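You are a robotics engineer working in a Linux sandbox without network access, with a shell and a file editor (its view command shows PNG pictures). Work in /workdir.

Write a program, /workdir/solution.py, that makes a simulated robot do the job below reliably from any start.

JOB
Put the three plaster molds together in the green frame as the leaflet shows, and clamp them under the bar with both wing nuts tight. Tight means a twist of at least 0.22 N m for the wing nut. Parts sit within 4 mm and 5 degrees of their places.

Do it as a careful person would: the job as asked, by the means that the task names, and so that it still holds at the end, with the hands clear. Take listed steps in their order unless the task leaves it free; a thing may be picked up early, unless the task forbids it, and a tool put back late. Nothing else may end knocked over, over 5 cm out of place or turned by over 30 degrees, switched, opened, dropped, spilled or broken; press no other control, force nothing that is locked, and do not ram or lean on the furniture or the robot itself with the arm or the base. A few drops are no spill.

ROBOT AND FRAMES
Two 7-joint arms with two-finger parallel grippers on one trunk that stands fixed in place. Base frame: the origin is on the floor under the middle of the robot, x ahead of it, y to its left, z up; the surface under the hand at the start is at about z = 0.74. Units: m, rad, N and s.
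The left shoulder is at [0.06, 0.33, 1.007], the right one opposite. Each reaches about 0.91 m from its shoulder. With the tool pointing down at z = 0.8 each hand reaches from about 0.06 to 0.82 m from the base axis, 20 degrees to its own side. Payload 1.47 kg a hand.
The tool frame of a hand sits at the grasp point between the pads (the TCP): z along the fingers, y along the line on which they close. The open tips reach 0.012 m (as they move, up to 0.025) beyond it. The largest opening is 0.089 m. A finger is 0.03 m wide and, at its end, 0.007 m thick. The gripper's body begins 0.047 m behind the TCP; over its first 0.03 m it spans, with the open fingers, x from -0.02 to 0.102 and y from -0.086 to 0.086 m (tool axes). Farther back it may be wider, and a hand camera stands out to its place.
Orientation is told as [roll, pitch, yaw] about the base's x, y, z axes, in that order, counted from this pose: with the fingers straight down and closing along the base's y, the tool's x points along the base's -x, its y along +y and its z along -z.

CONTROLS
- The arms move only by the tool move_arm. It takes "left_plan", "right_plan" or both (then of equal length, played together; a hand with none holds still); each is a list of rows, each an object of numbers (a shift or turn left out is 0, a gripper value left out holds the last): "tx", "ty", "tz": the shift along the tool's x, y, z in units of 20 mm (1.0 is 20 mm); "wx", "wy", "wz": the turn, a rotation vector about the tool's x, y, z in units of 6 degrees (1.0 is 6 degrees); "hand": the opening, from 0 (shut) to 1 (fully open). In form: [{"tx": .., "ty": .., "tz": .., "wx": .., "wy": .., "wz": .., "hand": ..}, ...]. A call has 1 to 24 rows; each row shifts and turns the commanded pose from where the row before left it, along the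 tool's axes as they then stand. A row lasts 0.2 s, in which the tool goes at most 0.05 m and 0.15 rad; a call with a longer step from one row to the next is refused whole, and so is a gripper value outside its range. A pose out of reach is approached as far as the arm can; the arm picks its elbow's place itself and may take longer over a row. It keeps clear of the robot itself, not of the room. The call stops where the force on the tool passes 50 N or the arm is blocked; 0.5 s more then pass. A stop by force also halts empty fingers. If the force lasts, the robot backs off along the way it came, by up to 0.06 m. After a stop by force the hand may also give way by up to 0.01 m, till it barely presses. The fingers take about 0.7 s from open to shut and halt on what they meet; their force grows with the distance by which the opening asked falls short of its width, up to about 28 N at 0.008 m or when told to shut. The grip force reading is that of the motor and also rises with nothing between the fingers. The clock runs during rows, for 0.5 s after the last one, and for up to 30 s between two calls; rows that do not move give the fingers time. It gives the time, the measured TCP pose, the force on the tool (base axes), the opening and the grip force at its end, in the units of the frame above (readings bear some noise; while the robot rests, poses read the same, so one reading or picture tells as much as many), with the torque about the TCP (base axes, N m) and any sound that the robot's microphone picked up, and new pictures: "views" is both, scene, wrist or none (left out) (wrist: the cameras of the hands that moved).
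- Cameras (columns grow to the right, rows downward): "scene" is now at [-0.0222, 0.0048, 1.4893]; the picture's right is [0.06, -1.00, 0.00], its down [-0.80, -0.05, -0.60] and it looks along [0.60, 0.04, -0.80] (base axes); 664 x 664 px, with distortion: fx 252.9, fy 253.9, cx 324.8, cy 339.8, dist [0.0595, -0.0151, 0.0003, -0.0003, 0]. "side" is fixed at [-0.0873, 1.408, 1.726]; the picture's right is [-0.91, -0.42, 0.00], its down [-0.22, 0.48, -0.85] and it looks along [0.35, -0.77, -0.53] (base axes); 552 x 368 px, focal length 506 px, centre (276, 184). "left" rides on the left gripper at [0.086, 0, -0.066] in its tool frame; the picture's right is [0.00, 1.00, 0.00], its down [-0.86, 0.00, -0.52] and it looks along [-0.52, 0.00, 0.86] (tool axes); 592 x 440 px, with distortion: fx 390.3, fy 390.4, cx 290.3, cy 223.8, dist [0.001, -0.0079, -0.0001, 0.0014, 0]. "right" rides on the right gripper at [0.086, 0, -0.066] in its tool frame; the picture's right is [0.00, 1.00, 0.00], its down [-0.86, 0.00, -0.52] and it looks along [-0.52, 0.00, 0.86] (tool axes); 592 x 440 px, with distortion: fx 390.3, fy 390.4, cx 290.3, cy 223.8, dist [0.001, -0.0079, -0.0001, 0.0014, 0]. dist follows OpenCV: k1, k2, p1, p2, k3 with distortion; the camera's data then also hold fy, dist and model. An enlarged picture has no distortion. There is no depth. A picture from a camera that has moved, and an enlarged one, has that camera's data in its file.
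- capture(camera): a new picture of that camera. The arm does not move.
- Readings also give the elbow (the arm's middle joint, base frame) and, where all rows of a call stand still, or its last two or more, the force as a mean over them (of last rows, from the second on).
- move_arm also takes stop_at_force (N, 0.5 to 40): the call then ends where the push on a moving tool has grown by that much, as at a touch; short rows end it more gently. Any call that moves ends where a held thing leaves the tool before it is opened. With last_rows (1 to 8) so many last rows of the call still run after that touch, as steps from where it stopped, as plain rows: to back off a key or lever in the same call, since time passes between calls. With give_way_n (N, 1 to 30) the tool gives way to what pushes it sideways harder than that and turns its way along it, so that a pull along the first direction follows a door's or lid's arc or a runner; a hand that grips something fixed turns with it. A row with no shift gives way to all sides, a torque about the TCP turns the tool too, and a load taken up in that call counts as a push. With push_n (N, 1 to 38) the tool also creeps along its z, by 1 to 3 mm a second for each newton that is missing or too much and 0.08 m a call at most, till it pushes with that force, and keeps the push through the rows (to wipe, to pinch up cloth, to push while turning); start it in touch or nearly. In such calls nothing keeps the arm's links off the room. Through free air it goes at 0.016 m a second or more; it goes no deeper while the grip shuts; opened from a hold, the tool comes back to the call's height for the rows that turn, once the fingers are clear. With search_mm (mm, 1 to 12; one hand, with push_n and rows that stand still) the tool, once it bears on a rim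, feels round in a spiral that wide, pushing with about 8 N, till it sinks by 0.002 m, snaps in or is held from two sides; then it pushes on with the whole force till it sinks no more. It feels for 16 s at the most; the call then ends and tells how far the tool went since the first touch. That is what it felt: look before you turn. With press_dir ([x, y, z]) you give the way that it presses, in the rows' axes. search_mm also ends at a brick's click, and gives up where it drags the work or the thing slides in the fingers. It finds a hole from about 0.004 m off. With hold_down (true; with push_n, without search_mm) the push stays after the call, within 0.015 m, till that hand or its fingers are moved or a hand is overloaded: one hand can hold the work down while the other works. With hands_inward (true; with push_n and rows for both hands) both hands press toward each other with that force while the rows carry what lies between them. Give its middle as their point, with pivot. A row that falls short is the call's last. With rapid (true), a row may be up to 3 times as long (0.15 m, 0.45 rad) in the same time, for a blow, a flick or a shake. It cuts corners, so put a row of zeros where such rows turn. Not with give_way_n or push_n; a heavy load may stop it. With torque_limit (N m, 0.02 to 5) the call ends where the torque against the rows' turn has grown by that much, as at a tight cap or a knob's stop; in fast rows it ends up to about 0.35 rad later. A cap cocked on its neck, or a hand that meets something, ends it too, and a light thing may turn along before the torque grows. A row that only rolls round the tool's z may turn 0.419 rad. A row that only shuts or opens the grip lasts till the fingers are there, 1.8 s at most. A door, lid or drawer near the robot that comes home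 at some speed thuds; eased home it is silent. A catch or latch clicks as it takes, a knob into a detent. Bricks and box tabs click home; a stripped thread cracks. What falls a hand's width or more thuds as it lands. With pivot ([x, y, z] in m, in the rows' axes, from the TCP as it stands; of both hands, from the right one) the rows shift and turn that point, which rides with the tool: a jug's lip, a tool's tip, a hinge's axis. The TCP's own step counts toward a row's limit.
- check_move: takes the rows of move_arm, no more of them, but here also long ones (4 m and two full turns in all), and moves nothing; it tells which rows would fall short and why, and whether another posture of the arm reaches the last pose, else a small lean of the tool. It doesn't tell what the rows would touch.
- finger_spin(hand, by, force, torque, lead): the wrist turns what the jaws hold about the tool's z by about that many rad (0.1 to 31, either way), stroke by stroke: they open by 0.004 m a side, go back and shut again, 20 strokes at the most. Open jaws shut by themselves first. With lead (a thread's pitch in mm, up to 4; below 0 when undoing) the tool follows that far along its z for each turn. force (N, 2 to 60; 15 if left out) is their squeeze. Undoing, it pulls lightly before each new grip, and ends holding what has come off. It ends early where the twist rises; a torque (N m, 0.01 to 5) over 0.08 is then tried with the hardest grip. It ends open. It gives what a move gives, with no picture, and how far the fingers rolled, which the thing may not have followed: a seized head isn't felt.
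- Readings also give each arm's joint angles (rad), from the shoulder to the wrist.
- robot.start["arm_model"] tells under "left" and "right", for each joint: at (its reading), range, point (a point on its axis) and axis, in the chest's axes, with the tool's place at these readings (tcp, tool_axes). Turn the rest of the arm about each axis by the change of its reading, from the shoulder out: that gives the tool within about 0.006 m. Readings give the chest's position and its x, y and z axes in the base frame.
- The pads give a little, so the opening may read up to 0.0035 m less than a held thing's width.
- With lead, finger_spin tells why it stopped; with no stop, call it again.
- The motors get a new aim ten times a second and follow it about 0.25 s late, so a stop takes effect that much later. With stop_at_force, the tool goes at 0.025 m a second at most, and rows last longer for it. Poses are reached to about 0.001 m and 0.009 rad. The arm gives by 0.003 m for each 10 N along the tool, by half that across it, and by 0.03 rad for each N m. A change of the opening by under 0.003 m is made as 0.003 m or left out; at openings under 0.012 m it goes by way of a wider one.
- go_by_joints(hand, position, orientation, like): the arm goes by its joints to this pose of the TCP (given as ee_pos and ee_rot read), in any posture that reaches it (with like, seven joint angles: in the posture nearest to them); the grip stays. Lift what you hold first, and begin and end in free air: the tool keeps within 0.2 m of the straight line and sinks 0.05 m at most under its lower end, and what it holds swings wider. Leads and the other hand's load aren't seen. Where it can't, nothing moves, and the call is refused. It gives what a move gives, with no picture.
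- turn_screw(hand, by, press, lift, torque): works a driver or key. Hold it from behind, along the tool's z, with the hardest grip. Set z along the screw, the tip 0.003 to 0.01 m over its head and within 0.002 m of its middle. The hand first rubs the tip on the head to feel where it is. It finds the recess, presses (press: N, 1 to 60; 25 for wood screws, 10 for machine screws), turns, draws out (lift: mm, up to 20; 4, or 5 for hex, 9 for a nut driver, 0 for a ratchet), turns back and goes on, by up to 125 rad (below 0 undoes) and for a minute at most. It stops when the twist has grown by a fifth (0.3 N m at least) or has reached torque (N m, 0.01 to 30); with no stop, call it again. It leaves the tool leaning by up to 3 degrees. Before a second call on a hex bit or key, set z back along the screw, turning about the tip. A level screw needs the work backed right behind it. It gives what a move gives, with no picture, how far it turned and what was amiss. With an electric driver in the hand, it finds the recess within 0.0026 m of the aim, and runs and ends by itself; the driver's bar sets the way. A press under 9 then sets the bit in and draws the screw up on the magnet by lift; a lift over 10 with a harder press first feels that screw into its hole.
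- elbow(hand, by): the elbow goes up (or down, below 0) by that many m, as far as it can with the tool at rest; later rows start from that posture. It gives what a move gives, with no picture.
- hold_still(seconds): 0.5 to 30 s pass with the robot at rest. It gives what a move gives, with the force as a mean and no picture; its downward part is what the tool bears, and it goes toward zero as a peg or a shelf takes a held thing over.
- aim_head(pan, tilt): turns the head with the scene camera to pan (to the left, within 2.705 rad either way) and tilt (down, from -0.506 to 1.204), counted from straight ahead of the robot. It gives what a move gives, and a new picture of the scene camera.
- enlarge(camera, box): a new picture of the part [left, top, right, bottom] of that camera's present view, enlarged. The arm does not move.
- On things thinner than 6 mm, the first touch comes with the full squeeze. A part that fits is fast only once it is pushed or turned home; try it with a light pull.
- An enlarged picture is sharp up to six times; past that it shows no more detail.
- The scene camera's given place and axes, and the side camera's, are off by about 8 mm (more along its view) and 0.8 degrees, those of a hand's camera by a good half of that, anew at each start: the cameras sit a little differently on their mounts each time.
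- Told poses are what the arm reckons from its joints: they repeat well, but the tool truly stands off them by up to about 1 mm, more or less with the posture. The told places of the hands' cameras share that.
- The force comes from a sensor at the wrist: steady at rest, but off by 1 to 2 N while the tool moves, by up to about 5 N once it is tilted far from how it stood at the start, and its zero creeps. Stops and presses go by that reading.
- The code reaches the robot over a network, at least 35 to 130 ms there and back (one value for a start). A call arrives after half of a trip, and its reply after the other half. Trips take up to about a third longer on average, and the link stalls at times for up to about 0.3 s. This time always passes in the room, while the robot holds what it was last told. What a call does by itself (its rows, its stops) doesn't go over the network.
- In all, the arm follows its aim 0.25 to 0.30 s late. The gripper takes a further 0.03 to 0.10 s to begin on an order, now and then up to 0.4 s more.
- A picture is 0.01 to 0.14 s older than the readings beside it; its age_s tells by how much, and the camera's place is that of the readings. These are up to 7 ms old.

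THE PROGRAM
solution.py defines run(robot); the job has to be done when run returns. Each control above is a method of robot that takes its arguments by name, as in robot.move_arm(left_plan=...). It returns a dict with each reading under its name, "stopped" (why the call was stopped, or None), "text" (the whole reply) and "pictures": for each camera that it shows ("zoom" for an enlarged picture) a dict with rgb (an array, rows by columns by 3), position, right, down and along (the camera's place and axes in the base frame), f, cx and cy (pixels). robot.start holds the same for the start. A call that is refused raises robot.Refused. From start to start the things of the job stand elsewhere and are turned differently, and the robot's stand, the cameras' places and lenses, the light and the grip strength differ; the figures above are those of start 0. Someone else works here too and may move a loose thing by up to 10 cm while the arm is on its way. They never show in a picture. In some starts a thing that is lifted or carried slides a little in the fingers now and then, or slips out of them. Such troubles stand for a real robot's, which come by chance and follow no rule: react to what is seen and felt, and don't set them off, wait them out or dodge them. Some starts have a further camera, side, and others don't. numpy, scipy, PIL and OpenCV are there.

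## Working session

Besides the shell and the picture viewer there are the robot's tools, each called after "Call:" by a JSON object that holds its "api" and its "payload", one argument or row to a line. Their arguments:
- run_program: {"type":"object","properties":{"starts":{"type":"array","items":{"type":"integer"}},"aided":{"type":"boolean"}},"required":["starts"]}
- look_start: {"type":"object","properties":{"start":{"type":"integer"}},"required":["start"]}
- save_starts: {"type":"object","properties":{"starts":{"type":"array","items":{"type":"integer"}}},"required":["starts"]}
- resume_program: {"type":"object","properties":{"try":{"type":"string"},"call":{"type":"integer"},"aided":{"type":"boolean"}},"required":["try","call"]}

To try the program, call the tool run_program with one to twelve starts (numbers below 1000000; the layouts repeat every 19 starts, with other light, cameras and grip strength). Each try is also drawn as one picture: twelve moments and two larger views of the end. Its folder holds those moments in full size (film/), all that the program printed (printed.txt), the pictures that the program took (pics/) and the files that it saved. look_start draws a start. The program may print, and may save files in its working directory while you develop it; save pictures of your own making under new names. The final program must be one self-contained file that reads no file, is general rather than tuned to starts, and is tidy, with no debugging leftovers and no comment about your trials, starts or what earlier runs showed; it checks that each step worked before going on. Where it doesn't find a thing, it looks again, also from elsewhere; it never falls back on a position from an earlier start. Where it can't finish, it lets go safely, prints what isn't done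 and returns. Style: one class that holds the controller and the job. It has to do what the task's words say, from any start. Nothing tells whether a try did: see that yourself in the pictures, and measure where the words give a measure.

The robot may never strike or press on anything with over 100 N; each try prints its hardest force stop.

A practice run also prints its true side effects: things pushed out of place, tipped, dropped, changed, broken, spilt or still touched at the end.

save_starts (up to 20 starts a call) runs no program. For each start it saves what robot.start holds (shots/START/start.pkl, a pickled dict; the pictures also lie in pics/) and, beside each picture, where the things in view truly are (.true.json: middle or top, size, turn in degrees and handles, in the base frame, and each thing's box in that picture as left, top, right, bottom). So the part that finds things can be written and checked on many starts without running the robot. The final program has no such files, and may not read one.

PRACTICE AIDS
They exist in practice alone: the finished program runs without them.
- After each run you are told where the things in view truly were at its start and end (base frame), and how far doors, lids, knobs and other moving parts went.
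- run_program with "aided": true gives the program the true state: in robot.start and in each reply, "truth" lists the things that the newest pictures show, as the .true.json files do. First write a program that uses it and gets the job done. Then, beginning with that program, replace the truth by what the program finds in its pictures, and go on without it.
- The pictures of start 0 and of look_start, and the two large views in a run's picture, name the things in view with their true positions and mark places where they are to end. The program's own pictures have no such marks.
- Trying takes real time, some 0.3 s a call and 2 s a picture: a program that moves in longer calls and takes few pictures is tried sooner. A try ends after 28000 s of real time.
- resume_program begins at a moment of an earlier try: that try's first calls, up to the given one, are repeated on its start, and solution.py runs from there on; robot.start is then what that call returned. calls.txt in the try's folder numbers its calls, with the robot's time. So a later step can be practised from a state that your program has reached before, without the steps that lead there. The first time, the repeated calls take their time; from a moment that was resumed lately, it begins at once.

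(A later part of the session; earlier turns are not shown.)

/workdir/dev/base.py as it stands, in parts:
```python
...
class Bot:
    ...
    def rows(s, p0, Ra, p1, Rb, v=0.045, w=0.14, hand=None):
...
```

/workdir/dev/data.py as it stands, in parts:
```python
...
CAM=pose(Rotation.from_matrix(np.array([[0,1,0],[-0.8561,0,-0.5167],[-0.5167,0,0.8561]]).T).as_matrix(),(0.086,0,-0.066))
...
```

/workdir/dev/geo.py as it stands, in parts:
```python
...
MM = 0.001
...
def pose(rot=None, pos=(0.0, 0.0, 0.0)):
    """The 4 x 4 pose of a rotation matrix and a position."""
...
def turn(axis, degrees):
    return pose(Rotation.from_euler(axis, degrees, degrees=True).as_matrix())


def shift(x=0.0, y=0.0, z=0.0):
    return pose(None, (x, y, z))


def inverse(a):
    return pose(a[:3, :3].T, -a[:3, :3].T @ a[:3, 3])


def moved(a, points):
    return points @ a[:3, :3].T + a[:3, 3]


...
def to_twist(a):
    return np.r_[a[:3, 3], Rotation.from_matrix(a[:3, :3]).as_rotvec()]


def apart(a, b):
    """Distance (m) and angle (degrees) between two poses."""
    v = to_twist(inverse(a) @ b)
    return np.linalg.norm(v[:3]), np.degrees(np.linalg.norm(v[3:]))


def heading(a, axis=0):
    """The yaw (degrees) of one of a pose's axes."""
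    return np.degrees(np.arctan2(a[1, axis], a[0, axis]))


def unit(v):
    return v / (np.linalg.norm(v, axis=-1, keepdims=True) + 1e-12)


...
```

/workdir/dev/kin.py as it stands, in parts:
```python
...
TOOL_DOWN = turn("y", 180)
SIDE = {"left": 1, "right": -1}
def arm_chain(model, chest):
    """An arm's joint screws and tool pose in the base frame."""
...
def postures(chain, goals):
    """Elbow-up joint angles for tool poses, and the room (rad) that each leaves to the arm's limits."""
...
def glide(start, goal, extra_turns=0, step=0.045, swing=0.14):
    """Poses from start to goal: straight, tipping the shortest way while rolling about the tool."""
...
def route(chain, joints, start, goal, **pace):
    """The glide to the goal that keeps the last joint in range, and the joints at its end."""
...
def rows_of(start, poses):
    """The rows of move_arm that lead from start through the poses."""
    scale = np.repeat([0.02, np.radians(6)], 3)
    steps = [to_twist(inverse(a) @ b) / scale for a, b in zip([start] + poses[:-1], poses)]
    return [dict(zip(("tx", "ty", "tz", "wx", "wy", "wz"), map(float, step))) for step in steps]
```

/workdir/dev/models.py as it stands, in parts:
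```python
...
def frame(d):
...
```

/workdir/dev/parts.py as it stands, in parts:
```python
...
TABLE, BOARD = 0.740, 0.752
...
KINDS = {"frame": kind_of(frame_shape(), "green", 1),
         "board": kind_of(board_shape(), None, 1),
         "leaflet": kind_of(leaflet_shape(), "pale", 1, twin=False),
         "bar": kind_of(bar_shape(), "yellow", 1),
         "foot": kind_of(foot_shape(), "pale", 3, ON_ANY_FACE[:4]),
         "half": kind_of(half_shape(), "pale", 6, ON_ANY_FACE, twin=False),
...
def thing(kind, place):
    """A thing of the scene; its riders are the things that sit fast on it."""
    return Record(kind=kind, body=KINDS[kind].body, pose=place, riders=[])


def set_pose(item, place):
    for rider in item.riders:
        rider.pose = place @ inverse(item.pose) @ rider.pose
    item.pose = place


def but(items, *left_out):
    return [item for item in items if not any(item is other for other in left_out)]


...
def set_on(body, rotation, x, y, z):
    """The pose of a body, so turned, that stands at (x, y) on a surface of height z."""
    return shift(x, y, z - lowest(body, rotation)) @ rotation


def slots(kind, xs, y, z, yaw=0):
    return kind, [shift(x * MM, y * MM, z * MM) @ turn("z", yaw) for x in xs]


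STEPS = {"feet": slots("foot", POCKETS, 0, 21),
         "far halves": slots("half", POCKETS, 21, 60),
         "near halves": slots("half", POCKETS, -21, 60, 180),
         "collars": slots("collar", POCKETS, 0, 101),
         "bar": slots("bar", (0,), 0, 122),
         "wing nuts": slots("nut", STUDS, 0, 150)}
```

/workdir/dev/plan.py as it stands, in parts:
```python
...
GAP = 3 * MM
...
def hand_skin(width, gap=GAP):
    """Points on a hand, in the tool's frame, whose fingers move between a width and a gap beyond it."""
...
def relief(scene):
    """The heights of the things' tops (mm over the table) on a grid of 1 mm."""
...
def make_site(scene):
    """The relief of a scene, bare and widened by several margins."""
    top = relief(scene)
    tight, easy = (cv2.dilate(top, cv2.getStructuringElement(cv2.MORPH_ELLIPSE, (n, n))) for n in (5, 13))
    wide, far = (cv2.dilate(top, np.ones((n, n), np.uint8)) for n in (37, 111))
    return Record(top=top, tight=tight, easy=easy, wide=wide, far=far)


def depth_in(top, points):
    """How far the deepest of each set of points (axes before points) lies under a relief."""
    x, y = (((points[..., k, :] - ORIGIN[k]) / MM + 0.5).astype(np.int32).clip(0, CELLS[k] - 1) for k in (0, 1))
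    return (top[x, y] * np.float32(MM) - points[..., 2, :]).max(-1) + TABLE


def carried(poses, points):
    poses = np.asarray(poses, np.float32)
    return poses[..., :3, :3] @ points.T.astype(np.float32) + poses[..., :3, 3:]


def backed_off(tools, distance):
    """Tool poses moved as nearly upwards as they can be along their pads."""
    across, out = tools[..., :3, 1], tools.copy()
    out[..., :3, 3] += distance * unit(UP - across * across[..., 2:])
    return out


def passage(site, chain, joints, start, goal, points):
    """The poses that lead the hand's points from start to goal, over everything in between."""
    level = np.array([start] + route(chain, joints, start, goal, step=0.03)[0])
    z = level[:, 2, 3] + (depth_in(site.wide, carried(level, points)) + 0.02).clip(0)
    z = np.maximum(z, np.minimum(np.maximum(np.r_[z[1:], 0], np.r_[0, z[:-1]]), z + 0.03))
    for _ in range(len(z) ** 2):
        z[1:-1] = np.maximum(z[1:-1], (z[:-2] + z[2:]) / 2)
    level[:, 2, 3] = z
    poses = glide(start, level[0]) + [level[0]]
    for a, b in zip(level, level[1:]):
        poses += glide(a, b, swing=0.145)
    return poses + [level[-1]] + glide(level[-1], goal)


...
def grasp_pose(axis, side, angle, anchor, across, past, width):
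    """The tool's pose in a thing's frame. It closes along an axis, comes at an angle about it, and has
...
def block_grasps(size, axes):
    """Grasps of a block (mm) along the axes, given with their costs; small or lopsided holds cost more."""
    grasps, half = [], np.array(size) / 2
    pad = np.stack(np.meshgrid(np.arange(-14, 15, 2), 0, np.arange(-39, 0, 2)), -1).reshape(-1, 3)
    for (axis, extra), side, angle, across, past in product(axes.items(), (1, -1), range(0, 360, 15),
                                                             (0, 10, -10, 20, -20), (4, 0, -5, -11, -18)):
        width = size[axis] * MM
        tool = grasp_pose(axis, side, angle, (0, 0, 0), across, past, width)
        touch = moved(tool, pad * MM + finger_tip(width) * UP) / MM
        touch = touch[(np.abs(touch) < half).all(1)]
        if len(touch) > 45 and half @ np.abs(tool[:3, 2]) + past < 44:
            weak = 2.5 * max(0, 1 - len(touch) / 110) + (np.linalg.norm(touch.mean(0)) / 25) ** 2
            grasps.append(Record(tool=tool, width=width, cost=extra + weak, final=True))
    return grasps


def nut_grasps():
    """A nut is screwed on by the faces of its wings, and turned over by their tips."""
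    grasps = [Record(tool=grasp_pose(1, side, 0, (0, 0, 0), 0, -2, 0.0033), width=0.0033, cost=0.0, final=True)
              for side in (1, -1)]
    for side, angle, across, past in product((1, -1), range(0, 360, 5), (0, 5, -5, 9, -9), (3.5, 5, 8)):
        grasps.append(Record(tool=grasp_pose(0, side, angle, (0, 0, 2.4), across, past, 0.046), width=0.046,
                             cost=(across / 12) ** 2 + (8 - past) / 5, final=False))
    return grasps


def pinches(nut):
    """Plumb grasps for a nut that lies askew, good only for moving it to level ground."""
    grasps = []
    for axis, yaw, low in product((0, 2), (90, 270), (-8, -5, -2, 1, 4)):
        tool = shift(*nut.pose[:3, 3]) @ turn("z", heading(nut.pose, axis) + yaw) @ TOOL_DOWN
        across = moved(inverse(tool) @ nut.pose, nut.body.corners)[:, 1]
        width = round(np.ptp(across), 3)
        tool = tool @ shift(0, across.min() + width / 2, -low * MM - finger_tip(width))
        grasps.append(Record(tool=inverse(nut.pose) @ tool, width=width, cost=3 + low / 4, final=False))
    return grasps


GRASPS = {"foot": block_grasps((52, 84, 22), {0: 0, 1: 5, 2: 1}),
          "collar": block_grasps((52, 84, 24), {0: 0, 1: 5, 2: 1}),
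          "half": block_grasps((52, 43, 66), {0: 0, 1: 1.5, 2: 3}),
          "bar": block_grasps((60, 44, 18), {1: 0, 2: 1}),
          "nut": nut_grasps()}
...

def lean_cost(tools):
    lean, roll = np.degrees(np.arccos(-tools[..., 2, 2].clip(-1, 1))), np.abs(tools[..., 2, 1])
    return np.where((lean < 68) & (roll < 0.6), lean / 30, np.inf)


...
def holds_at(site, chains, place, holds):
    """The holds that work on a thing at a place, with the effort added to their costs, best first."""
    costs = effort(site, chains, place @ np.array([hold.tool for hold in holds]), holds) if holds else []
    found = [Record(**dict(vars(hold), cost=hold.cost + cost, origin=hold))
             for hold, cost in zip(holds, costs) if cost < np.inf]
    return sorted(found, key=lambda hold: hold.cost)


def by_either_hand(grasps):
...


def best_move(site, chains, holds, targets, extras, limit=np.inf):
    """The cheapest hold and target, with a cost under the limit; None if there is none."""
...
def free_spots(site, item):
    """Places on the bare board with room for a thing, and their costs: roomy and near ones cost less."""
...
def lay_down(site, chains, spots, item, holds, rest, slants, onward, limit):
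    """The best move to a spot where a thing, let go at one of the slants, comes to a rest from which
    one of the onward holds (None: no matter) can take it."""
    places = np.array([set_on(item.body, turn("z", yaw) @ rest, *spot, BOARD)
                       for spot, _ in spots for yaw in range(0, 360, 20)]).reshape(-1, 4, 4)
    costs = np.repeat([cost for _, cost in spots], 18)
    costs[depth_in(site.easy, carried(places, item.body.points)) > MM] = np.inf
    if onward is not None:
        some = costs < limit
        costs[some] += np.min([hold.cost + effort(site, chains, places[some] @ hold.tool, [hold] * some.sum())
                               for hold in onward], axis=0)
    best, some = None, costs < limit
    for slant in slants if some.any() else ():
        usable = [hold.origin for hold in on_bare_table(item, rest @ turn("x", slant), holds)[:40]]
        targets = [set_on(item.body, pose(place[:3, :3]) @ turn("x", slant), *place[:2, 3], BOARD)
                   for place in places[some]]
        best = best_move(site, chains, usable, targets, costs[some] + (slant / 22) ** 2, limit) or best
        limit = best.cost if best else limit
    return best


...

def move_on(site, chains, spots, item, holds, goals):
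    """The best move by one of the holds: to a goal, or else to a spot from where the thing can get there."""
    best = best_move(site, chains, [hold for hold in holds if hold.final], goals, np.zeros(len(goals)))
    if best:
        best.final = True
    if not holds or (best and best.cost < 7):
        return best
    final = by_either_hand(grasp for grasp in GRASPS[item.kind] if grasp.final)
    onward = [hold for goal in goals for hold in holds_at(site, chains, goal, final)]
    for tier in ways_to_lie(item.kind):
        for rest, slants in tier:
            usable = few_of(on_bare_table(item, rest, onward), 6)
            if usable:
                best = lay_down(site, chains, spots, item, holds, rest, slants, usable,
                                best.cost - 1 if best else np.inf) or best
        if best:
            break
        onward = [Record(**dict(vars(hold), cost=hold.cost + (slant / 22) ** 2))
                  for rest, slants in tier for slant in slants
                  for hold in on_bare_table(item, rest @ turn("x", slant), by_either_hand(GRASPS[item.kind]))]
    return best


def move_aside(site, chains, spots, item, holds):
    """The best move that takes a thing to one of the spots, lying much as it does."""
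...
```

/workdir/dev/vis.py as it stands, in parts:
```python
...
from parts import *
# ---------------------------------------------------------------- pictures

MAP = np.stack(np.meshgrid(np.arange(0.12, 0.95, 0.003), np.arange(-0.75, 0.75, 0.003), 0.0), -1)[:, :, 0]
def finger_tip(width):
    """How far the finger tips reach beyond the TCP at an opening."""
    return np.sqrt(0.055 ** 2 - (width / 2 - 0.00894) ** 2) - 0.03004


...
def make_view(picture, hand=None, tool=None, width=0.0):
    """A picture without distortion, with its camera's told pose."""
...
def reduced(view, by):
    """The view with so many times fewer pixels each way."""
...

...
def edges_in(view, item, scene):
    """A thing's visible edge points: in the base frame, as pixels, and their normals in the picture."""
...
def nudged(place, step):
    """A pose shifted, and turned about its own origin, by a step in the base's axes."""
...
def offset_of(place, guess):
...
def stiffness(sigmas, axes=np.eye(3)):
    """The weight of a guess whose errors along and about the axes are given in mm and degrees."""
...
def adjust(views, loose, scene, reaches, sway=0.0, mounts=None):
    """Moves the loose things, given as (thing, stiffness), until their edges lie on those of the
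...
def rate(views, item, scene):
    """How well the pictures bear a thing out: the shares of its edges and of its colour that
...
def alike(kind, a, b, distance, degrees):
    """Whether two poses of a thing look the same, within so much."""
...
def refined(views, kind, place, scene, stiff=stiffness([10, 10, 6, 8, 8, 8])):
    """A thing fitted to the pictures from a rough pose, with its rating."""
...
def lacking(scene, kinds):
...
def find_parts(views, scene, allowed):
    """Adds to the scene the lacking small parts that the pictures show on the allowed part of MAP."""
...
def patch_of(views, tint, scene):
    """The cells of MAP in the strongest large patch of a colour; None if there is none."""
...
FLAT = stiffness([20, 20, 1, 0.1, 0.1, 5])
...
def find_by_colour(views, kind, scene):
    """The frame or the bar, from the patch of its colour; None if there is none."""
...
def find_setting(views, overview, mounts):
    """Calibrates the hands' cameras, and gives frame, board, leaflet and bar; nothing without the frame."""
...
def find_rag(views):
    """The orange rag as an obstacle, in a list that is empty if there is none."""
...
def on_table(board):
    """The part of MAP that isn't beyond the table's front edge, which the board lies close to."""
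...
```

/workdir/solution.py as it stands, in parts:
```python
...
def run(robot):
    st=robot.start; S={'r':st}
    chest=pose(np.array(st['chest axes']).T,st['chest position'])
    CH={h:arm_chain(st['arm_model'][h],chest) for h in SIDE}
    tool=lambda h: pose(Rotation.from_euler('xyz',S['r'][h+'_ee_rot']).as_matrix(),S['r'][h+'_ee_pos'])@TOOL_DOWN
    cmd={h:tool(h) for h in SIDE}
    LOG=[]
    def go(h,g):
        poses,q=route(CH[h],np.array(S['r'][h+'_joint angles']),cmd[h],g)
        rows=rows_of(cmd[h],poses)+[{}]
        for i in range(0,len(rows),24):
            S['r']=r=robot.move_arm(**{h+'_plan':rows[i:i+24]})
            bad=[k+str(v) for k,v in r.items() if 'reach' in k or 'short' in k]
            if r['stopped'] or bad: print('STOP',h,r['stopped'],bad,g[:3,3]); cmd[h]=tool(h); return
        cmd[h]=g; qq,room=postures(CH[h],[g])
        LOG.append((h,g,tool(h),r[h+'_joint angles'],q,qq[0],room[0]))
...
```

```bash
cd /workdir/dev; cat >> vis.py <<'EOF'


def follow_thing(view, item, scene, stiff, nudges=()):
    """Fits a thing anew to a close view, from its pose and, if need be, from the nudged ones; gives
    its rating."""
    fits = []
    for guess in [item.pose] + [nudge @ item.pose for nudge in nudges]:
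        for by in (1, 3):
            fit = thing(item.kind, guess)
            if by > 1:
                adjust([reduced(view, by)], [(fit, stiff)], but(scene, item), (12, 9, 6, 4))
            adjust([view], [(fit, stiff)], but(scene, item), (10, 8, 6, 5, 4, 3))
            fit.rating = rate([view], fit, but(scene, item))
            fits.append(fit)
        if max(fits, key=merit).rating.edges > 0.65:
            break
    best = max(fits, key=merit)
    item.pose = best.pose
    return best.rating


def follow_frame(views, frame, scene):
    """Fits the frame and its riders anew; gives whether the views, if they show it, bear it out."""
    set_pose(frame, shift(*frame.pose[:2, 3], BOARD) @ turn("z", heading(frame.pose)))
    adjust(views, [(frame, stiffness([3, 3, 1.2, 0.15, 0.15, 0.5]))], scene, (12, 9, 7, 5, 4, 3))
    ratings = [rate(views, item, scene) for item in [frame] + frame.riders]
    length = sum(rating.length for rating in ratings)
    LOG("  frame", round(length, 2), round(sum(rating.edges * rating.length for rating in ratings) / (length + 1e-6), 2), show(frame))  #DBG
    return length < 0.4 or sum(rating.edges * rating.length for rating in ratings) > 0.35 * length
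EOF
cat > job.py <<'EOF'
from geo import *
from parts import *
from vis import *
from kin import *
from plan import *
# ---------------------------------------------------------------- the job

FULL_OPENING, PITCH = 0.0888, 1.25 * MM
CAMERA = shift(0.086, 0, -0.066) @ turn("y", -31.1) @ turn("z", 90)
SURVEY = ((-0.03, 0.0, 0.45, 45, 55), (-0.03, 0.33, 0.42, 90, 80), (0.03, 0.33, 0.42, 180, 90),
          (-0.06, 0.08, 0.44, 180, 88), (-0.05, 0.05, 0.38, 270, 60), (-0.12, 0.30, 0.42, 270, 78))
INSPECTION = ((0, 0, 0.32, 70, 62), (0, 0, 0.33, 180, 88), (0, 0, 0.32, 280, 65))
RESTING = stiffness([4, 4, 2, 3, 3, 4])
SETTLED = stiffness([1, 1, 0.6, 0.7, 0.7, 1])


class MoldAssembly:
    """Finds the parts, sets them in the frame in the leaflet's order, and tightens the nuts."""

    def __init__(self, robot):
        self.robot, self.reply = robot, robot.start
        chest = pose(np.array(self.reply["chest axes"]).T, self.reply["chest position"])
        self.chains = {hand: arm_chain(self.reply["arm_model"][hand], chest) for hand in SIDE}
        self.aims = {hand: self.tool(hand) for hand in SIDE}
        self.mounts = {hand: np.eye(4) for hand in SIDE}
        self.scene, self.clutter, self.frame, self.board = [], [], None, None
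        self.busy, self.load = None, None

    # ------------------------------------------------------------ moving

    def tool(self, hand):
        rotation = Rotation.from_euler("xyz", self.reply[hand + "_ee_rot"]).as_matrix()
        return pose(rotation, self.reply[hand + "_ee_pos"]) @ TOOL_DOWN

    def opening(self, hand):
        return self.reply[hand + "_gripper_width"]

    def site(self, *left_out):
        return make_site(but(self.scene, *left_out) + self.clutter)

    def send(self, hand, rows, **options):
        """Plays rows; gives whether nothing stopped them."""
        for first in range(0, len(rows), 24):
            self.reply = self.robot.move_arm(**{hand + "_plan": rows[first:first + 24]}, **options)
            if self.reply["stopped"]:
                LOG("  stop", self.reply["stopped"], np.round(self.reply[hand + "_contact_force"], 1), np.round(self.reply[hand + "_ft_torque"], 3))  #DBG
                self.aims[hand] = self.tool(hand)
                return False
        return True

    def drive(self, hand, poses, **options):
        """Moves through the poses; gives whether the hand came to the last one."""
        if not self.send(hand, rows_of(self.aims[hand], poses) + [{}], **options):
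            return False
        distance, angle = apart(self.tool(hand), poses[-1])
        if distance > 0.0012 or angle > 0.5: LOG("  off", round(distance * 1000, 1), round(angle, 2), [k for k in self.reply if "reach" in k or "clear" in k])  #DBG
        self.aims[hand] = poses[-1] if distance < 0.002 and angle < 1 else self.tool(hand)
        return distance < 0.005 and angle < 2

    def feel(self, hand, goal, force=6.0, slow=0.008):
        """Moves straight to the goal, gently over the last stretch; gives whether it met nothing."""
        way = goal[:3, 3] - self.aims[hand][:3, 3]
        near = shift(*-unit(way) * min(slow, np.linalg.norm(way))) @ goal
        poses = glide(self.aims[hand], near) + glide(near, goal, step=0.0015)
        return self.drive(hand, poses, stop_at_force=force)

    def grip(self, hand, width):
        self.send(hand, [{"hand": float(np.clip(width / FULL_OPENING, 0, 1))}])

    def envelope(self, hand):
        """Points, in the tool's frame, on the hand and on what it holds."""
        points = hand_skin(round(self.opening(hand), 3))
        if self.load is None:
            return points
        return np.r_[points, moved(self.load.seat, self.load.item.body.points)]

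    def travel(self, hand, goal, close=False):
        """Goes to a pose over whatever lies between: well over it, or close and feeling its way."""
        if self.busy not in (None, hand):
            self.park()
        self.busy, site = hand, self.site(*[self.load.item] if self.load else [])
        top, margin = (site.tight, 0.002) if close else (np.maximum(site.wide, 65), 0.02)
        for _ in range(2):
            joints = np.array(self.reply[hand + "_joint angles"])
            poses = passage(top, margin, self.chains[hand], joints, self.aims[hand], goal, self.envelope(hand))
            if self.drive(hand, poses, **{"stop_at_force": 8} if close else {}):
                return True
            if self.reply["stopped"]:
                break
        return False

    def above(self, hand, tool, margin):
        """The tool pose, raised till the hand and its load are a margin clear of everything."""
        site = self.site(*[self.load.item] if self.load else [])
        return shift(z=max(0.0, depth_in(site.easy, carried(tool, self.envelope(hand))) + margin)) @ tool

    def withdraw(self, hand, distance):
        """Leaves a grasp the way the fingers came."""
        start = self.aims[hand]
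        near = backed_off(start, min(0.012, distance / 2))
        return self.drive(hand, glide(start, near, step=0.005) + glide(near, backed_off(start, distance), step=0.02))

    def park(self):
        if self.busy:
            self.travel(self.busy, shift(0.27, 0.45 * SIDE[self.busy], 1.12) @ turn("z", 180) @ TOOL_DOWN)
            self.busy = None

    # ------------------------------------------------------------ looking

    def view(self, hand):
        picture = self.robot.capture(camera=hand)["pictures"][hand]
        view = make_view(picture, hand, self.tool(hand), self.opening(hand))
        view.pose = view.told @ self.mounts[hand]
        if self.load:
            self.load.item.pose = self.tool(hand) @ self.load.seat
        return view

    def tour(self, hand, centre, stations):
        """Views of the table around a centre, each from as near to its station as the arm can get."""
        views, chain = [], self.chains[hand]
        self.grip(hand, FULL_OPENING)
        for x, y, distance, yaw, slope in stations:
            eye = (shift(centre[0] + x, centre[1] + SIDE[hand] * y, BOARD) @ turn("z", SIDE[hand] * yaw - 90)
                   @ turn("x", -90 - slope) @ shift(z=-distance))
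            tool = self.above(hand, eye @ inverse(CAMERA), 0.03)
            inward = unit((chain.points[0] + (0.4, 0, 0) - tool[:3, 3]) * (1, 1, 0))
            tools = np.array([shift(*step * inward) @ tool for step in np.arange(0, 0.16, 0.03)])
            reachable = postures(chain, tools)[1] > 0
            if reachable.any() and self.travel(hand, tools[reachable.argmax()]):
                views.append(self.view(hand))
        return views

    def overview(self):
        """A view from the head that shows the frame, and where that lies."""
        for pan, tilt in ((0, 0.93), (0.4, 0.8), (-0.4, 0.8), (0, 0.6)):
            self.reply = self.robot.aim_head(pan=pan, tilt=tilt)
            view = make_view(self.reply["pictures"]["scene"])
            cells = patch_of([view], "green", [])
            if cells is not None:
                return view, cells.mean(0)
        raise RuntimeError("the frame is nowhere to be seen")

    def survey(self):
        """Looks the whole table over with both hands."""
        self.park()
        overview, centre = self.overview()
        views = [view for hand in SIDE for view in self.tour(hand, centre, SURVEY)]
        if not self.scene:
            self.scene, self.clutter = find_setting(views, overview, self.mounts), find_rag(views)
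            if not self.scene:
                raise RuntimeError("the hands' cameras don't show the frame")
            self.frame, self.board = self.scene[:2]
            find_parts(views, self.scene, on_table(self.board))
            loose = [(item, RESTING) for item in self.scene if item.kind in ("foot", "half", "collar")]
            adjust(views, loose + [(self.frame, FLAT)], self.scene, (5, 4, 3), 0.5, self.mounts)
            LOG("mounts", {h: (to_twist(m) * 1000).round(1) for h, m in self.mounts.items()})  #DBG
            for item in self.scene: LOG("   ", show(item))  #DBG
        else:
            self.revise(views, on_table(self.board))

    def revise(self, views, allowed):
        """Follows what the views still show, forgets what they don't, and adds what is lacking."""
        if not follow_frame(views, self.frame, self.scene):
            found = find_by_colour(views, "frame", [])
            if found:
                set_pose(self.frame, found.pose)
                adjust(views, [(self.frame, FLAT)], self.scene, (16, 12, 9, 7, 5, 4))
        for item in self.parts():
            fit = refined(views, item.kind, item.pose, but(self.scene, item), RESTING)
            LOG("  revise", show(fit))  #DBG
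            if fit.rating.length > 4 * item.body.radius and not self.is_covered(item):
                item.pose = fit.pose
                if fit.rating.edges < 0.42 or fit.rating.colour < 0.3:
                    self.forget(item)
        if lacking(self.scene, ["bar"]):
            bar = find_by_colour(views, "bar", self.scene)
            bar = bar and refined(views, "bar", bar.pose, self.scene)
            self.scene += [bar] if bar and bar.rating.edges > 0.45 else []
        count = len(self.scene)  #DBG
        find_parts(views, self.scene, allowed)
        for item in self.scene[count:]: LOG("  found", show(item))  #DBG
        self.take_stock()

    def look_for(self, spot):
        """Looks around a spot where something is amiss, and farther if a part is still lacking."""
        LOG("look for", spot.round(3), lacking(self.scene, KINDS))  #DBG
        hand = "left" if spot[1] > 0 else "right"
        near = np.linalg.norm(MAP[..., :2] - spot[:2], axis=2) < 0.2
        self.revise(self.tour(hand, spot, INSPECTION), on_table(self.board) & near)
        if lacking(self.scene, KINDS):
            self.survey()

    def glance(self, hand, item, stiff, nudges=()):
        """Fits a part, the frame and the part's neighbours to a new picture; gives whether it shows
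        the part and the frame."""
        view = self.view(hand)
        frame_seen = follow_frame([view], self.frame, self.scene)
        before = item.pose  #DBG
        rating = follow_thing(view, item, self.scene, stiff, nudges)
        LOG("  glance", show(item), "e%.2f c%.2f l%.2f" % (rating.edges, rating.colour, rating.length), "moved", (offset_of(item.pose, before) * np.repeat([1000, 57.3], 3)).round(1))  #DBG
        near = [other for other in but(self.parts(), item)
                if apart(other.pose, item.pose)[0] < 0.1 and not self.is_covered(other)]
        adjust([view], [(other, SETTLED) for other in near], self.scene, (7, 5, 4, 3))
        SAVE(view, self.scene)  #DBG
        return frame_seen and rating.edges > 0.4

    # ------------------------------------------------------------ keeping stock

    def parts(self):
        return [item for item in self.scene if item.kind in GRASPS]

    def forget(self, item):
        LOG("  forget", show(item))  #DBG
        self.scene = but(self.scene, item)
        self.frame.riders = but(self.frame.riders, item)

    def misfit(self, item, slot):
        """How far a part is off a slot: sideways (m), in height (m) and in angle (degrees)."""
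        offset = inverse(self.frame.pose @ slot) @ item.pose
        if item.kind == "nut":
            return np.hypot(*offset[:2, 3]), abs(offset[2, 3] + 0.004) / 3, lean_of(offset @ TOOL_DOWN) / 3
        angle = min(apart(offset, spin)[1] for spin in KINDS[item.kind].spins)
        return np.hypot(*offset[:2, 3]), abs(offset[2, 3]), angle

    def sits_in(self, item, slot):
        return (np.array(self.misfit(item, slot)) < (0.0033, 0.0022, 3.0)).all()

    def take_stock(self):
        """Notes which parts sit in their places, and so ride with the frame."""
        self.frame.riders = [item for kind, places in STEPS.values() for item in self.parts()
                             if item.kind == kind and any(self.sits_in(item, slot) for slot in places)]

    def is_covered(self, item):
        """Whether a part in its place has another one on it."""
        offsets = [inverse(item.pose) @ other.pose for other in self.frame.riders]
        return len(but(self.frame.riders, item)) < len(offsets) and any(
            offset[2, 3] > 0.015 and abs(offset[0, 3]) < max(0.04, item.body.high[0]) for offset in offsets)

    def open_slots(self):
        """The leaflet's steps that aren't done, each with its kind and its empty slots."""
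        steps = [(name, kind, [slot for slot in places if not any(
            item.kind == kind and self.sits_in(item, slot) for item in self.frame.riders)])
                 for name, (kind, places) in STEPS.items()]
        return [step for step in steps if step[2]]

    def goal_in(self, kind, slot):
        """Where a part belongs: in a mold, that goes by how the mold's other parts sit in the pocket."""
        offsets = [np.zeros(6)]
        if kind in ("half", "collar"):
            offsets = [offset_of(item.pose, self.frame.pose @ place @ spin)
                       for other, places in STEPS.values() for place in places if place[0, 3] == slot[0, 3]
                       for item in self.frame.riders for spin in KINDS[other].spins
                       if item.kind == other and apart(item.pose, self.frame.pose @ place @ spin)[1] < 90
                       and self.sits_in(item, place)] or offsets
        return nudged(self.frame.pose @ slot, np.mean(offsets, axis=0) * (1, 1, 0, 0, 0, 1))

    # ------------------------------------------------------------ choosing

    def prospects(self, item):
        """The site around a part, and the holds that can take it there."""
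        site, grasps = self.site(item), GRASPS[item.kind] + (pinches(item) if item.kind == "nut" else [])
        return site, holds_at(site, self.chains, item.pose, by_either_hand(grasps))

    def choose(self, kind, places):
        """The best next move towards filling one of the slots; None if there is none."""
        spins = [turn("z", a) for a in range(0, 360, 90)] if kind == "nut" else KINDS[kind].spins
        goals = [self.goal_in(kind, slot) @ spin for slot in places for spin in spins]
        loose = but(self.parts(), *self.frame.riders)
        options = [(item, *self.prospects(item)) for item in loose if item.kind == kind]
        for thorough in (False, True):
            moves = []
            for item, site, holds in options:
                move = (move_on(site, self.chains, free_spots(site, item), item, holds, goals) if thorough
                        else move_to_goal(site, self.chains, item, holds, goals))
                if move:
                    move.item, move.slot = item, None
                    if move.final:
                        move.slot = min(places, key=lambda slot: apart(self.frame.pose @ slot, move.target)[0])
                    moves.append(move)
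            best = min(moves, key=lambda move: move.cost, default=None)
            if best and (thorough or best.cost < EASY):
                return best
        return self.make_way([item for item, _, _ in options], goals, loose)

    def make_way(self, wanted, goals, loose):
        """A move that takes aside the loose part nearest to the wanted ones or to their goals."""
        spots = [item.pose for item in wanted] + goals

        def nearness(other):
            return min(apart(other.pose, spot)[0] or 0.08 for spot in spots)

        for item in sorted(loose, key=nearness):
            if nearness(item) > 0.13:
                break
            site, holds = self.prospects(item)
            away = [(spot, cost) for spot, cost in free_spots(site, item)
                    if all(np.linalg.norm(spot - other[:2, 3]) > 0.1 for other in spots)]
            move = move_aside(site, self.chains, away, item, holds)
            if move:
                move.item, move.slot = item, None
                return move
        return None

    # ------------------------------------------------------------ handling

    def reach_for(self, item, hold):
        """Takes a close look at a part and closes the fingers on it; gives whether they hold it."""
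        hand, known = hold.hand, item.pose
        self.grip(hand, hold.width + 0.014)
        if not self.travel(hand, self.above(hand, item.pose @ hold.tool @ shift(z=-0.085), 0.01)):
            return False
        if not self.glance(hand, item, RESTING) or not alike(item.kind, known, item.pose, 0.012, 12):
            return False
        site, tool = self.site(item), item.pose @ hold.tool
        depths = {gap: depth_in(site.tight, carried(tool, hand_skin(hold.width, gap))) for gap in (0.007, 0.005, GAP)}
        LOG("  depths", {k: round(1000 * v, 1) for k, v in depths.items()})  #DBG
        if depths[GAP] > 0.002:
            return False
        gap = next(gap for gap, depth in depths.items() if depth < depths[GAP] + MM or depth < -0.003)
        self.grip(hand, hold.width + 2 * gap)
        if not self.travel(hand, backed_off(tool, 0.045), close=True):
            return False
        if depths[GAP] > -0.003 and item.kind == "nut":
            self.feel(hand, backed_off(tool, -0.003), 3.0, 0.012)
            extension = finger_tip(hold.width) - finger_tip(hold.width + 2 * gap)
            LOG("  floor at", round(1000 * (self.tool(hand)[2, 3] - tool[2, 3]), 1), round(extension * 1000, 1))  #DBG
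            self.drive(hand, [backed_off(self.aims[hand], extension * -tool[2, 2] + 0.5 * MM)])
        else:
            self.feel(hand, tool)
        if apart(self.tool(hand), tool)[0] < 0.004:
            self.grip(hand, 0.0)
            LOG("  width", self.opening(hand), hold.width)  #DBG
            if self.is_holding(hand, hold.width, 0.004 + 0.006 * hold.rough):
                return True
            self.grip(hand, hold.width + 2 * gap)
        self.withdraw(hand, 0.06)
        return False

    def is_holding(self, hand, width, slack=0.006):
        return abs(self.opening(hand) - width) < slack and self.opening(hand) > 0.0015

    def let_go(self, hand):
        """Opens the fingers as far as there is room, and withdraws."""
        site, width = self.site(self.load.item), round(self.opening(hand), 3)
        roomy = depth_in(site.easy, carried(self.tool(hand), hand_skin(width))) < 0
        self.load.item.pose, self.load = self.tool(hand) @ self.load.seat, None
        self.grip(hand, width + (0.016 if roomy else 0.008))
        self.withdraw(hand, 0.05)

    def check_load(self, hand):
        """Sees how the part sits in the fingers; gives whether it is still there."""
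        load, tool = self.load, self.tool(hand)
        if not self.is_holding(hand, load.width):
            return False
        tips = tool @ shift(z=finger_tip(load.width) - 0.008)
        nudges = [tips @ nudge @ inverse(tips) for nudge in (shift(z=0.008), turn("y", 14), turn("y", -14))]
        seen = self.glance(hand, load.item, stiffness([5, 1, 5, 0.5, 8, 0.5], tool[:3, :3]), nudges)
        if seen:
            load.seat = inverse(tool) @ load.item.pose
        return seen

    def set_down(self, hand, target):
        """Lowers the load on to the board and lets it go; gives whether it came to that."""
        if not self.travel(hand, self.above(hand, shift(z=0.025) @ target @ inverse(self.load.seat), 0.012)):
            return False
        if not self.is_holding(hand, self.load.width):
            return False
        self.check_load(hand)
        self.feel(hand, shift(z=-0.006) @ target @ inverse(self.load.seat), 3.0, 0.018)
        LOG("  down at", (1000 * (self.tool(hand) @ self.load.seat - target)[:3, 3]).round(1))  #DBG
        self.let_go(hand)
        return True

    def insert(self, hand, move):
        """Seats the load in its slot, and leaves the fingers on it; gives whether it went home."""
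        kind, spin = move.item.kind, inverse(self.goal_in(move.item.kind, move.slot)) @ move.target

        def tool_at(x=0.0, y=0.0, z=0.0):
            return self.goal_in(kind, move.slot) @ shift(x, y, z) @ spin @ inverse(self.load.seat)

        lead, aside = 0.036 if kind == "bar" else 0.011, 0.004 * (kind == "half")
        if not self.travel(hand, self.above(hand, tool_at(0, aside, lead), 0.012)):
            return False
        for x, y in np.array([(0, 0), (0, 0), (1, 0), (-1, 0), (0, 1), (0, -1)]) * MM:
            for _ in range(3):
                if not self.check_load(hand):
                    return False
                distance, angle = apart(self.tool(hand), tool_at(0, aside, lead))
                if distance < 0.004 and angle < 1.5:
                    break
                if depth_in(self.site(move.item).top, carried(tool_at(), hand_skin(self.load.width))) > MM:
                    return False
                level = tool_at(0, aside, lead)
                self.feel(hand, shift(z=max(0.0, self.aims[hand][2, 3] - level[2, 3])) @ level, slow=0.0)
                self.feel(hand, level, slow=0.0)
            self.feel(hand, tool_at(x, y + 0.1 * aside, lead - 0.003), slow=0.0)
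            LOG("  poised", (offset_of(self.tool(hand), tool_at(x, y + 0.1 * aside, lead - 0.003)) * np.repeat([1000, 57.3], 3)).round(2))  #DBG
            for force in (4.0,) if kind == "nut" else (6.0, 10.0):
                self.feel(hand, tool_at(x, y + 0.1 * aside, -0.004), force, 0.012)
                height = self.tool(hand)[2, 3] - tool_at()[2, 3]
                LOG("  height", (offset_of(self.tool(hand), tool_at()) * np.repeat([1000, 57.3], 3)).round(2))  #DBG
                if height < (0.002 if kind == "nut" else 0.0012):
                    break
            if height < 0.0022 and (kind != "nut" or self.start_thread(hand)):
                return True
            self.drive(hand, glide(self.aims[hand], shift(z=max(lead - height, 0.005)) @ self.aims[hand], step=0.005))
        return False

    def carry_out(self, move):
        """Takes a part to its slot or to a spot on the board, and sees how it lies there."""
        hand, item = move.hold.hand, move.item
        LOG("MOVE", show(item), hand, "final" if move.final else "park", round(move.cost, 1), "w", move.hold.width, "lean", round(lean_of(item.pose @ move.hold.tool)), round(lean_of(move.target @ move.hold.tool)), "to", move.target[:3, 3].round(3), "t", self.reply["t"])  #DBG
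        if not self.reach_for(item, move.hold):
            return self.look_for(item.pose[:3, 3])
        origin = item.pose
        self.load = Record(item=item, seat=inverse(move.hold.tool), width=round(self.opening(hand), 3))
        self.drive(hand, glide(self.aims[hand], shift(z=0.015) @ self.aims[hand], step=0.005))
        if move.final and self.insert(hand, move):
            if item.kind == "nut":
                self.run_down(hand, item, 8)
            self.let_go(hand)
        elif not self.is_holding(hand, self.load.width) or not self.set_down(
                hand, origin if move.final else move.target):
            return self.recover(hand)
        if not move.final:
            item.pose = move.rest
        if not (self.travel(hand, self.above(hand, self.aims[hand] @ shift(z=-0.03), 0.01))
                and self.glance(hand, item, RESTING)):
            self.look_for(item.pose[:3, 3])
        self.take_stock()
        if move.final: LOG("  misfit", (np.array(self.misfit(item, move.slot)) * (1000, 1000, 1)).round(2))  #DBG
        return None

    def recover(self, hand):
        """After a carry that went wrong: sets down what is still held, and looks where it is."""
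        item, spot = self.load.item, self.tool(hand)[:3, 3]
        if self.is_holding(hand, self.load.width):
            self.feel(hand, shift(z=TABLE - spot[2]) @ self.aims[hand], 4.0)
            self.let_go(hand)
        self.load = None
        self.forget(item)
        self.look_for(spot)

    # ------------------------------------------------------------ screwing

    def roll(self, hand, degrees, pace, **options):
        """Turns the tool about its own axis, so many degrees a row; gives whether nothing stopped it."""
        count = int(abs(degrees) / pace) + 1
        goal = self.aims[hand] @ turn("z", degrees)
        if not self.send(hand, [{"wz": degrees / count / 6}] * count, **options):
            return False
        self.aims[hand] = goal
        return True

    def stroke_left(self, hand):
        """How far (degrees) the wrist can still turn a nut clockwise."""
        return 100 - np.degrees(self.chains[hand].sense * self.reply[hand + "_joint angles"][6])

    def start_thread(self, hand):
        """Turns a nut on to its stud under a light push; gives whether it then bears a pull."""
        self.roll(hand, 180, 12, push_n=4)
        self.aims[hand] = start = self.tool(hand)
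        caught = not self.feel(hand, shift(z=0.004) @ start, 3.0)
        LOG("  thread", caught, (1000 * (self.tool(hand) - start)[:3, 3]).round(1), self.stroke_left(hand))  #DBG
        if caught:
            self.drive(hand, [start])
        else:
            self.roll(hand, -180, 20)
        return caught

    def regrip(self, hand):
        """Lets go of a nut's wings and takes them again half a turn back."""
        self.grip(hand, 0.058)
        self.drive(hand, [self.aims[hand] @ shift(z=PITCH / 2)])
        self.roll(hand, -180, 23)
        self.grip(hand, 0.0)
        LOG("  regrip", self.opening(hand), np.round(self.reply[hand + "_contact_force"], 1), np.round(self.reply[hand + "_ft_torque"], 3), round(self.tool(hand)[2, 3], 4))  #DBG

    def run_down(self, hand, nut, half_turns):
        for _ in range(half_turns):
            self.regrip(hand)
            if not self.roll(hand, 180, 20, torque_limit=0.1):
                break
        self.load.seat = self.load.seat @ shift()

    def twist(self, hand, torque):
        """Turns the nut in the fingers until it resists with the torque; gives the degrees it went."""
        turned = 0.0
        for _ in range(40):
            if self.stroke_left(hand) < 40:
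                self.regrip(hand)
            start, rest = self.tool(hand), self.reply[hand + "_ft_torque"][2]
            free = self.roll(hand, 30, 3, torque_limit=torque)
            turned += apart(start, self.tool(hand))[1]
            LOG("  twist", round(turned, 1), rest, self.reply[hand + "_ft_torque"][2], self.opening(hand))  #DBG
            if not free or abs(self.reply[hand + "_ft_torque"][2]) > torque:
                break
        return turned

    def tighten(self):
        nuts = [item for item in self.frame.riders if item.kind == "nut"]
        for torque in (0.08, 0.2, 0.32, 0.32):
            for nut in nuts:
                site = self.site(nut)
                holds = holds_at(site, self.chains, nut.pose, by_either_hand(GRASPS["nut"][:2]))
                LOG("TIGHTEN", show(nut), torque)  #DBG
                if not holds or not self.reach_for(nut, holds[0]):
                    raise RuntimeError("a nut can't be gripped")
                hand = holds[0].hand
                self.load = Record(item=nut, seat=inverse(holds[0].tool), width=0.004)
                self.twist(hand, torque)
                self.let_go(hand)
            nuts.reverse()

    # ------------------------------------------------------------ the whole

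    def assemble(self):
        fresh = True
        for _ in range(70):
            steps = self.open_slots()
            if not steps:
                return
            move = self.choose(*steps[0][1:])
            if move:
                self.carry_out(move)
            elif fresh:
                raise RuntimeError("no way was found to go on with the " + steps[0][0])
            else:
                self.survey()
            fresh = move is None
        raise RuntimeError("too many tries")

    def run(self):
        try:
            for hand in SIDE:
                self.drive(hand, glide(self.aims[hand], shift(z=1.12 - self.aims[hand][2, 3]) @ self.aims[hand]))
                self.busy = hand
                self.park()
            self.survey()
            self.assemble()
            self.tighten()
            print("The molds are together and clamped.")
        except (RuntimeError, self.robot.Refused) as trouble:
            print("Not done:", trouble)
        self.park()


def run(robot):
    MoldAssembly(robot).run()
EOF
python - <<'EOF'
t=open('plan.py').read()
t=t.replace('''def passage(site, chain, joints, start, goal, points):
    """The poses that lead the hand's points from start to goal, over everything in between."""
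    level = np.array([start] + route(chain, joints, start, goal, step=0.03)[0])
    z = level[:, 2, 3] + (depth_in(site.wide, carried(level, points)) + 0.02).clip(0)''','''def passage(top, margin, chain, joints, start, goal, points):
    """The poses that lead the hand's points from start to goal, a margin over a relief."""
    level = np.array([start] + route(chain, joints, start, goal, step=min(0.03, 5 * margin))[0])
    z = level[:, 2, 3] + (depth_in(top, carried(level, points)) + margin).clip(0)''')
t=t.replace('''def lean_cost(tools):
    lean, roll = np.degrees(np.arccos(-tools[..., 2, 2].clip(-1, 1))), np.abs(tools[..., 2, 1])
    return np.where((lean < 68) & (roll < 0.6), lean / 30, np.inf)''','''EASY = 7.0


def lean_of(tools):
    return np.degrees(np.arccos(-tools[..., 2, 2].clip(-1, 1)))


def lean_cost(tools):
    return np.where((lean_of(tools) < 68) & (np.abs(tools[..., 2, 1]) < 0.6), lean_of(tools) / 30, np.inf)''')
t=t.replace('''def move_on(site, chains, spots, item, holds, goals):
    """The best move by one of the holds: to a goal, or else to a spot from where the thing can get there."""
    best = best_move(site, chains, [hold for hold in holds if hold.final], goals, np.zeros(len(goals)))
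    if best:
        best.final = True
    if not holds or (best and best.cost < 7):''','''def move_to_goal(site, chains, item, holds, goals):
    """The best move by one of the holds straight to one of the goals that nothing lies on."""
    ways = np.array([2 * apart(item.pose, goal)[0] for goal in goals])
    ways[depth_in(site.top, carried(goals, 0.7 * item.body.corners)) > 0.005] = np.inf
    best = best_move(site, chains, [hold for hold in holds if hold.final], goals, ways)
    if best:
        best.final = True
    return best


def move_on(site, chains, spots, item, holds, goals):
    """The best move by one of the holds: to a goal, or else to a spot from where the thing can get there."""
    best = move_to_goal(site, chains, item, holds, goals)
    if not holds or (best and best.cost < EASY):''')
t=t.replace('''        best = best_move(site, chains, usable, targets, costs[some] + (slant / 22) ** 2, limit) or best
        limit = best.cost if best else limit''','''        move = best_move(site, chains, usable, targets, costs[some] + (slant / 22) ** 2, limit)
        if move:
            best, limit = move, move.cost
            best.rest = set_on(item.body, pose(move.target[:3, :3]) @ turn("x", -slant), *move.target[:2, 3], BOARD)''')
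t=t.replace("cost=extra + weak, final=True))","cost=extra + weak, final=True, rough=False))")
t=t.replace('''    grasps = [Record(tool=grasp_pose(1, side, 0, (0, 0, 0), 0, -2, 0.0033), width=0.0033, cost=0.0, final=True)
              for side in (1, -1)]''','''    grasps = [Record(tool=grasp_pose(1, side, 0, (0, 0, 0), 0, -2.5, 0.0033), width=0.0033, cost=0.0, final=True,
                     rough=False) for side in (1, -1)]''')
t=t.replace("cost=(across / 12) ** 2 + (8 - past) / 5, final=False))","cost=(across / 12) ** 2 + (8 - past) / 5, final=False, rough=False))")
t=t.replace("cost=3 + low / 4, final=False))","cost=3 + low / 4, final=False, rough=True))")
open('plan.py','w').write(t)
EOF
cat > dbg.py <<'EOF'
_log = open("log.txt", "w")
_n = [0]
def LOG(*a): print(*a, file=_log, flush=True)
def show(t):
    r = getattr(t, "rating", None)
    return "%s %s yaw %.1f tilt %.1f" % (t.kind, (t.pose[:3, 3] * 1000).round(1).tolist(), heading(t.pose), np.degrees(np.arccos(np.clip(t.pose[2, 2], -1, 1)))) + (" R%.2f/%.2f/%.2f" % (r.edges, r.colour, r.length) if r else "")
def SAVE(view, scene):
    import pickle
    _n[0] += 1
    im = np.clip(view.image, 0, 255).astype(np.uint8).copy()
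    for t in scene:
        for u in edges_in(view, t, scene)[1]:
            cv2.circle(im, (int(u[0] * 16), int(u[1] * 16)), 12, (255, 0, 0), -1, cv2.LINE_AA, 4)
    cv2.imwrite("g%03d.jpg" % _n[0], im[..., ::-1], [1, 88])
    pickle.dump((view.told, view.pose, view.fingers[0].pose, [(t.kind, t.pose) for t in scene]), open("g%03d.pkl" % _n[0], "wb"))
    LOG("  saved g%03d" % _n[0])
np.set_printoptions(suppress=True, linewidth=200)
EOF
cat > build.py <<'EOF'
import sys,re
final='final' in sys.argv
extra=[a for a in sys.argv[1:] if a.endswith('.py')]
out=[]
for f in ['geo.py','parts.py','vis.py','kin.py','plan.py','job.py']+([] if final else ['dbg.py'])+extra:
    t=open('/workdir/dev/'+f).read()
    t=re.sub(r'^from (geo|kin|vis|parts|plan|job) import \*\n','',t,flags=re.M)
    if final: t=re.sub(r'^.*#DBG\n','',t,flags=re.M)
    out.append(t.strip('\n'))
open('/workdir/solution.py','w').write('\n\n\n'.join(out)+'\n')
EOF
cat >> data.py <<'EOF'
import builtins
builtins.LOG=lambda *a: None
builtins.SAVE=lambda *a: None
builtins.show=show
EOF
python build.py; ./py -c "
from data import *
from job import *
print(CAMERA.round(3), CAM.round(3))
def view(t,d,yaw,el): return shift(*t)@turn('z',yaw)@turn('y',el-58.9)@TOOL_DOWN@pose(CAM[:3,:3])@shift(0,0,-d)@inverse(CAM)
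print(view((0.5,0,0.752),0.4,45,55).round(3)); print((shift(0.5,0,0.752)@turn('z',45-90)@turn('x',-90-55)@shift(z=-0.4)@inverse(CAMERA)).round(3))
"
```

```text
[[ 0.   -0.86 -0.52  0.09]
 [ 1.    0.    0.    0.  ]
 [ 0.   -0.52  0.86 -0.07]
 [ 0.    0.    0.    1.  ]] [[-0.   -0.86 -0.52  0.09]
 [ 1.   -0.   -0.    0.  ]
 [-0.   -0.52  0.86 -0.07]
 [ 0.    0.    0.    1.  ]]
[[-0.7  -0.71  0.05  0.4 ]
 [-0.7   0.71  0.05 -0.1 ]
 [-0.07  0.   -1.    1.02]
 [ 0.    0.    0.    1.  ]]
[[ 0.29  0.71  0.65  0.36]
 [ 0.29 -0.71  0.65 -0.14]
 [ 0.91 -0.   -0.41  0.97]
 [ 0.    0.    0.    1.  ]]
```

```bash
cd /workdir/dev; python - <<'EOF'
t=open('job.py').read()
t=t.replace('''turn("z", SIDE[hand] * yaw - 90)
                   @ turn("x", -90 - slope) @ shift(z=-distance))''','''turn("z", SIDE[hand] * yaw + 90)
                   @ turn("x", 90 + slope) @ shift(z=-distance))''')
open('job.py','w').write(t)
EOF
python build.py; ./py -c "
from data import *
from job import *
print((shift(0.5,0,0.752)@turn('z',45+90)@turn('x',90+55)@shift(z=-0.4)@inverse(CAMERA)).round(3))
"
```

```text
[[-0.7  -0.71  0.05  0.4 ]
 [-0.7   0.71  0.05 -0.1 ]
 [-0.07  0.   -1.    1.02]
 [ 0.    0.    0.    1.  ]]
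```

Call:
{"api": "run_program", "payload": {
  "starts": [1]
}}

```text
start 1: the program ran to its end; ended at 3107 s after 1462 calls; force stops 0; side effects: none; picture: runs/013_start1/film.png
truly, at the start (base frame, m): mold foot middle [0.565, 0.285, 0.763], turned -90.0 degrees; mold half middle [0.55, 0.194, 0.785], turned -131.0 degrees; mold half middle [0.643, -0.308, 0.773], turned 0.0 degrees; mold collar middle [0.591, -0.473, 0.759], turned -12.0 degrees; mold foot middle [0.45, 0.285, 0.763], turned -90.0 degrees; mold half middle [0.449, 0.19, 0.785], turned -90.0 degrees; mold half middle [0.43, -0.269, 0.785], turned -174.0 degrees; mold collar middle [0.485, -0.385, 0.764], turned -94.0 degrees; mold foot middle [0.321, 0.322, 0.763], turned -108.0 degrees; mold half middle [0.351, 0.205, 0.785], turned 99.0 degrees; mold half middle [0.295, -0.216, 0.785], turned -35.0 degrees; mold collar middle [0.38, -0.45, 0.762], turned 168.0 degrees; clamp bar middle [0.39, -0.05, 0.761], turned -90.0 degrees; wing nut middle [0.264, 0.167, 0.751], turned 113.0 degrees; wing nut middle [0.319, -0.079, 0.759], turned -172.0 degrees; mold board middle [0.45, -0.05, 0.746], turned -90.0 degrees
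truly, at the end (base frame, m): mold foot middle [0.511, -0.05, 0.773], turned -90.0 degrees; mold half middle [0.531, 0.037, 0.812], turned -90.0 degrees; mold half middle [0.491, -0.139, 0.812], turned 90.0 degrees; mold collar middle [0.512, -0.051, 0.853], turned -90.0 degrees; mold foot middle [0.511, 0.038, 0.773], turned -90.0 degrees; mold half middle [0.532, -0.051, 0.812], turned -90.0 degrees; mold half middle [0.531, -0.139, 0.812], turned -90.0 degrees; mold collar middle [0.511, -0.139, 0.853], turned -90.0 degrees; mold foot middle [0.51, -0.138, 0.773], turned -90.0 degrees; mold half middle [0.491, -0.05, 0.812], turned 90.0 degrees; mold half middle [0.491, 0.038, 0.812], turned 90.0 degrees; mold collar middle [0.511, 0.038, 0.852], turned -90.0 degrees; clamp bar middle [0.51, -0.051, 0.874], turned -90.0 degrees; wing nut middle [0.511, 0.1, 0.894], turned 149.0 degrees; wing nut middle [0.511, -0.2, 0.894], turned 147.0 degrees
The molds are together and clamped.
```

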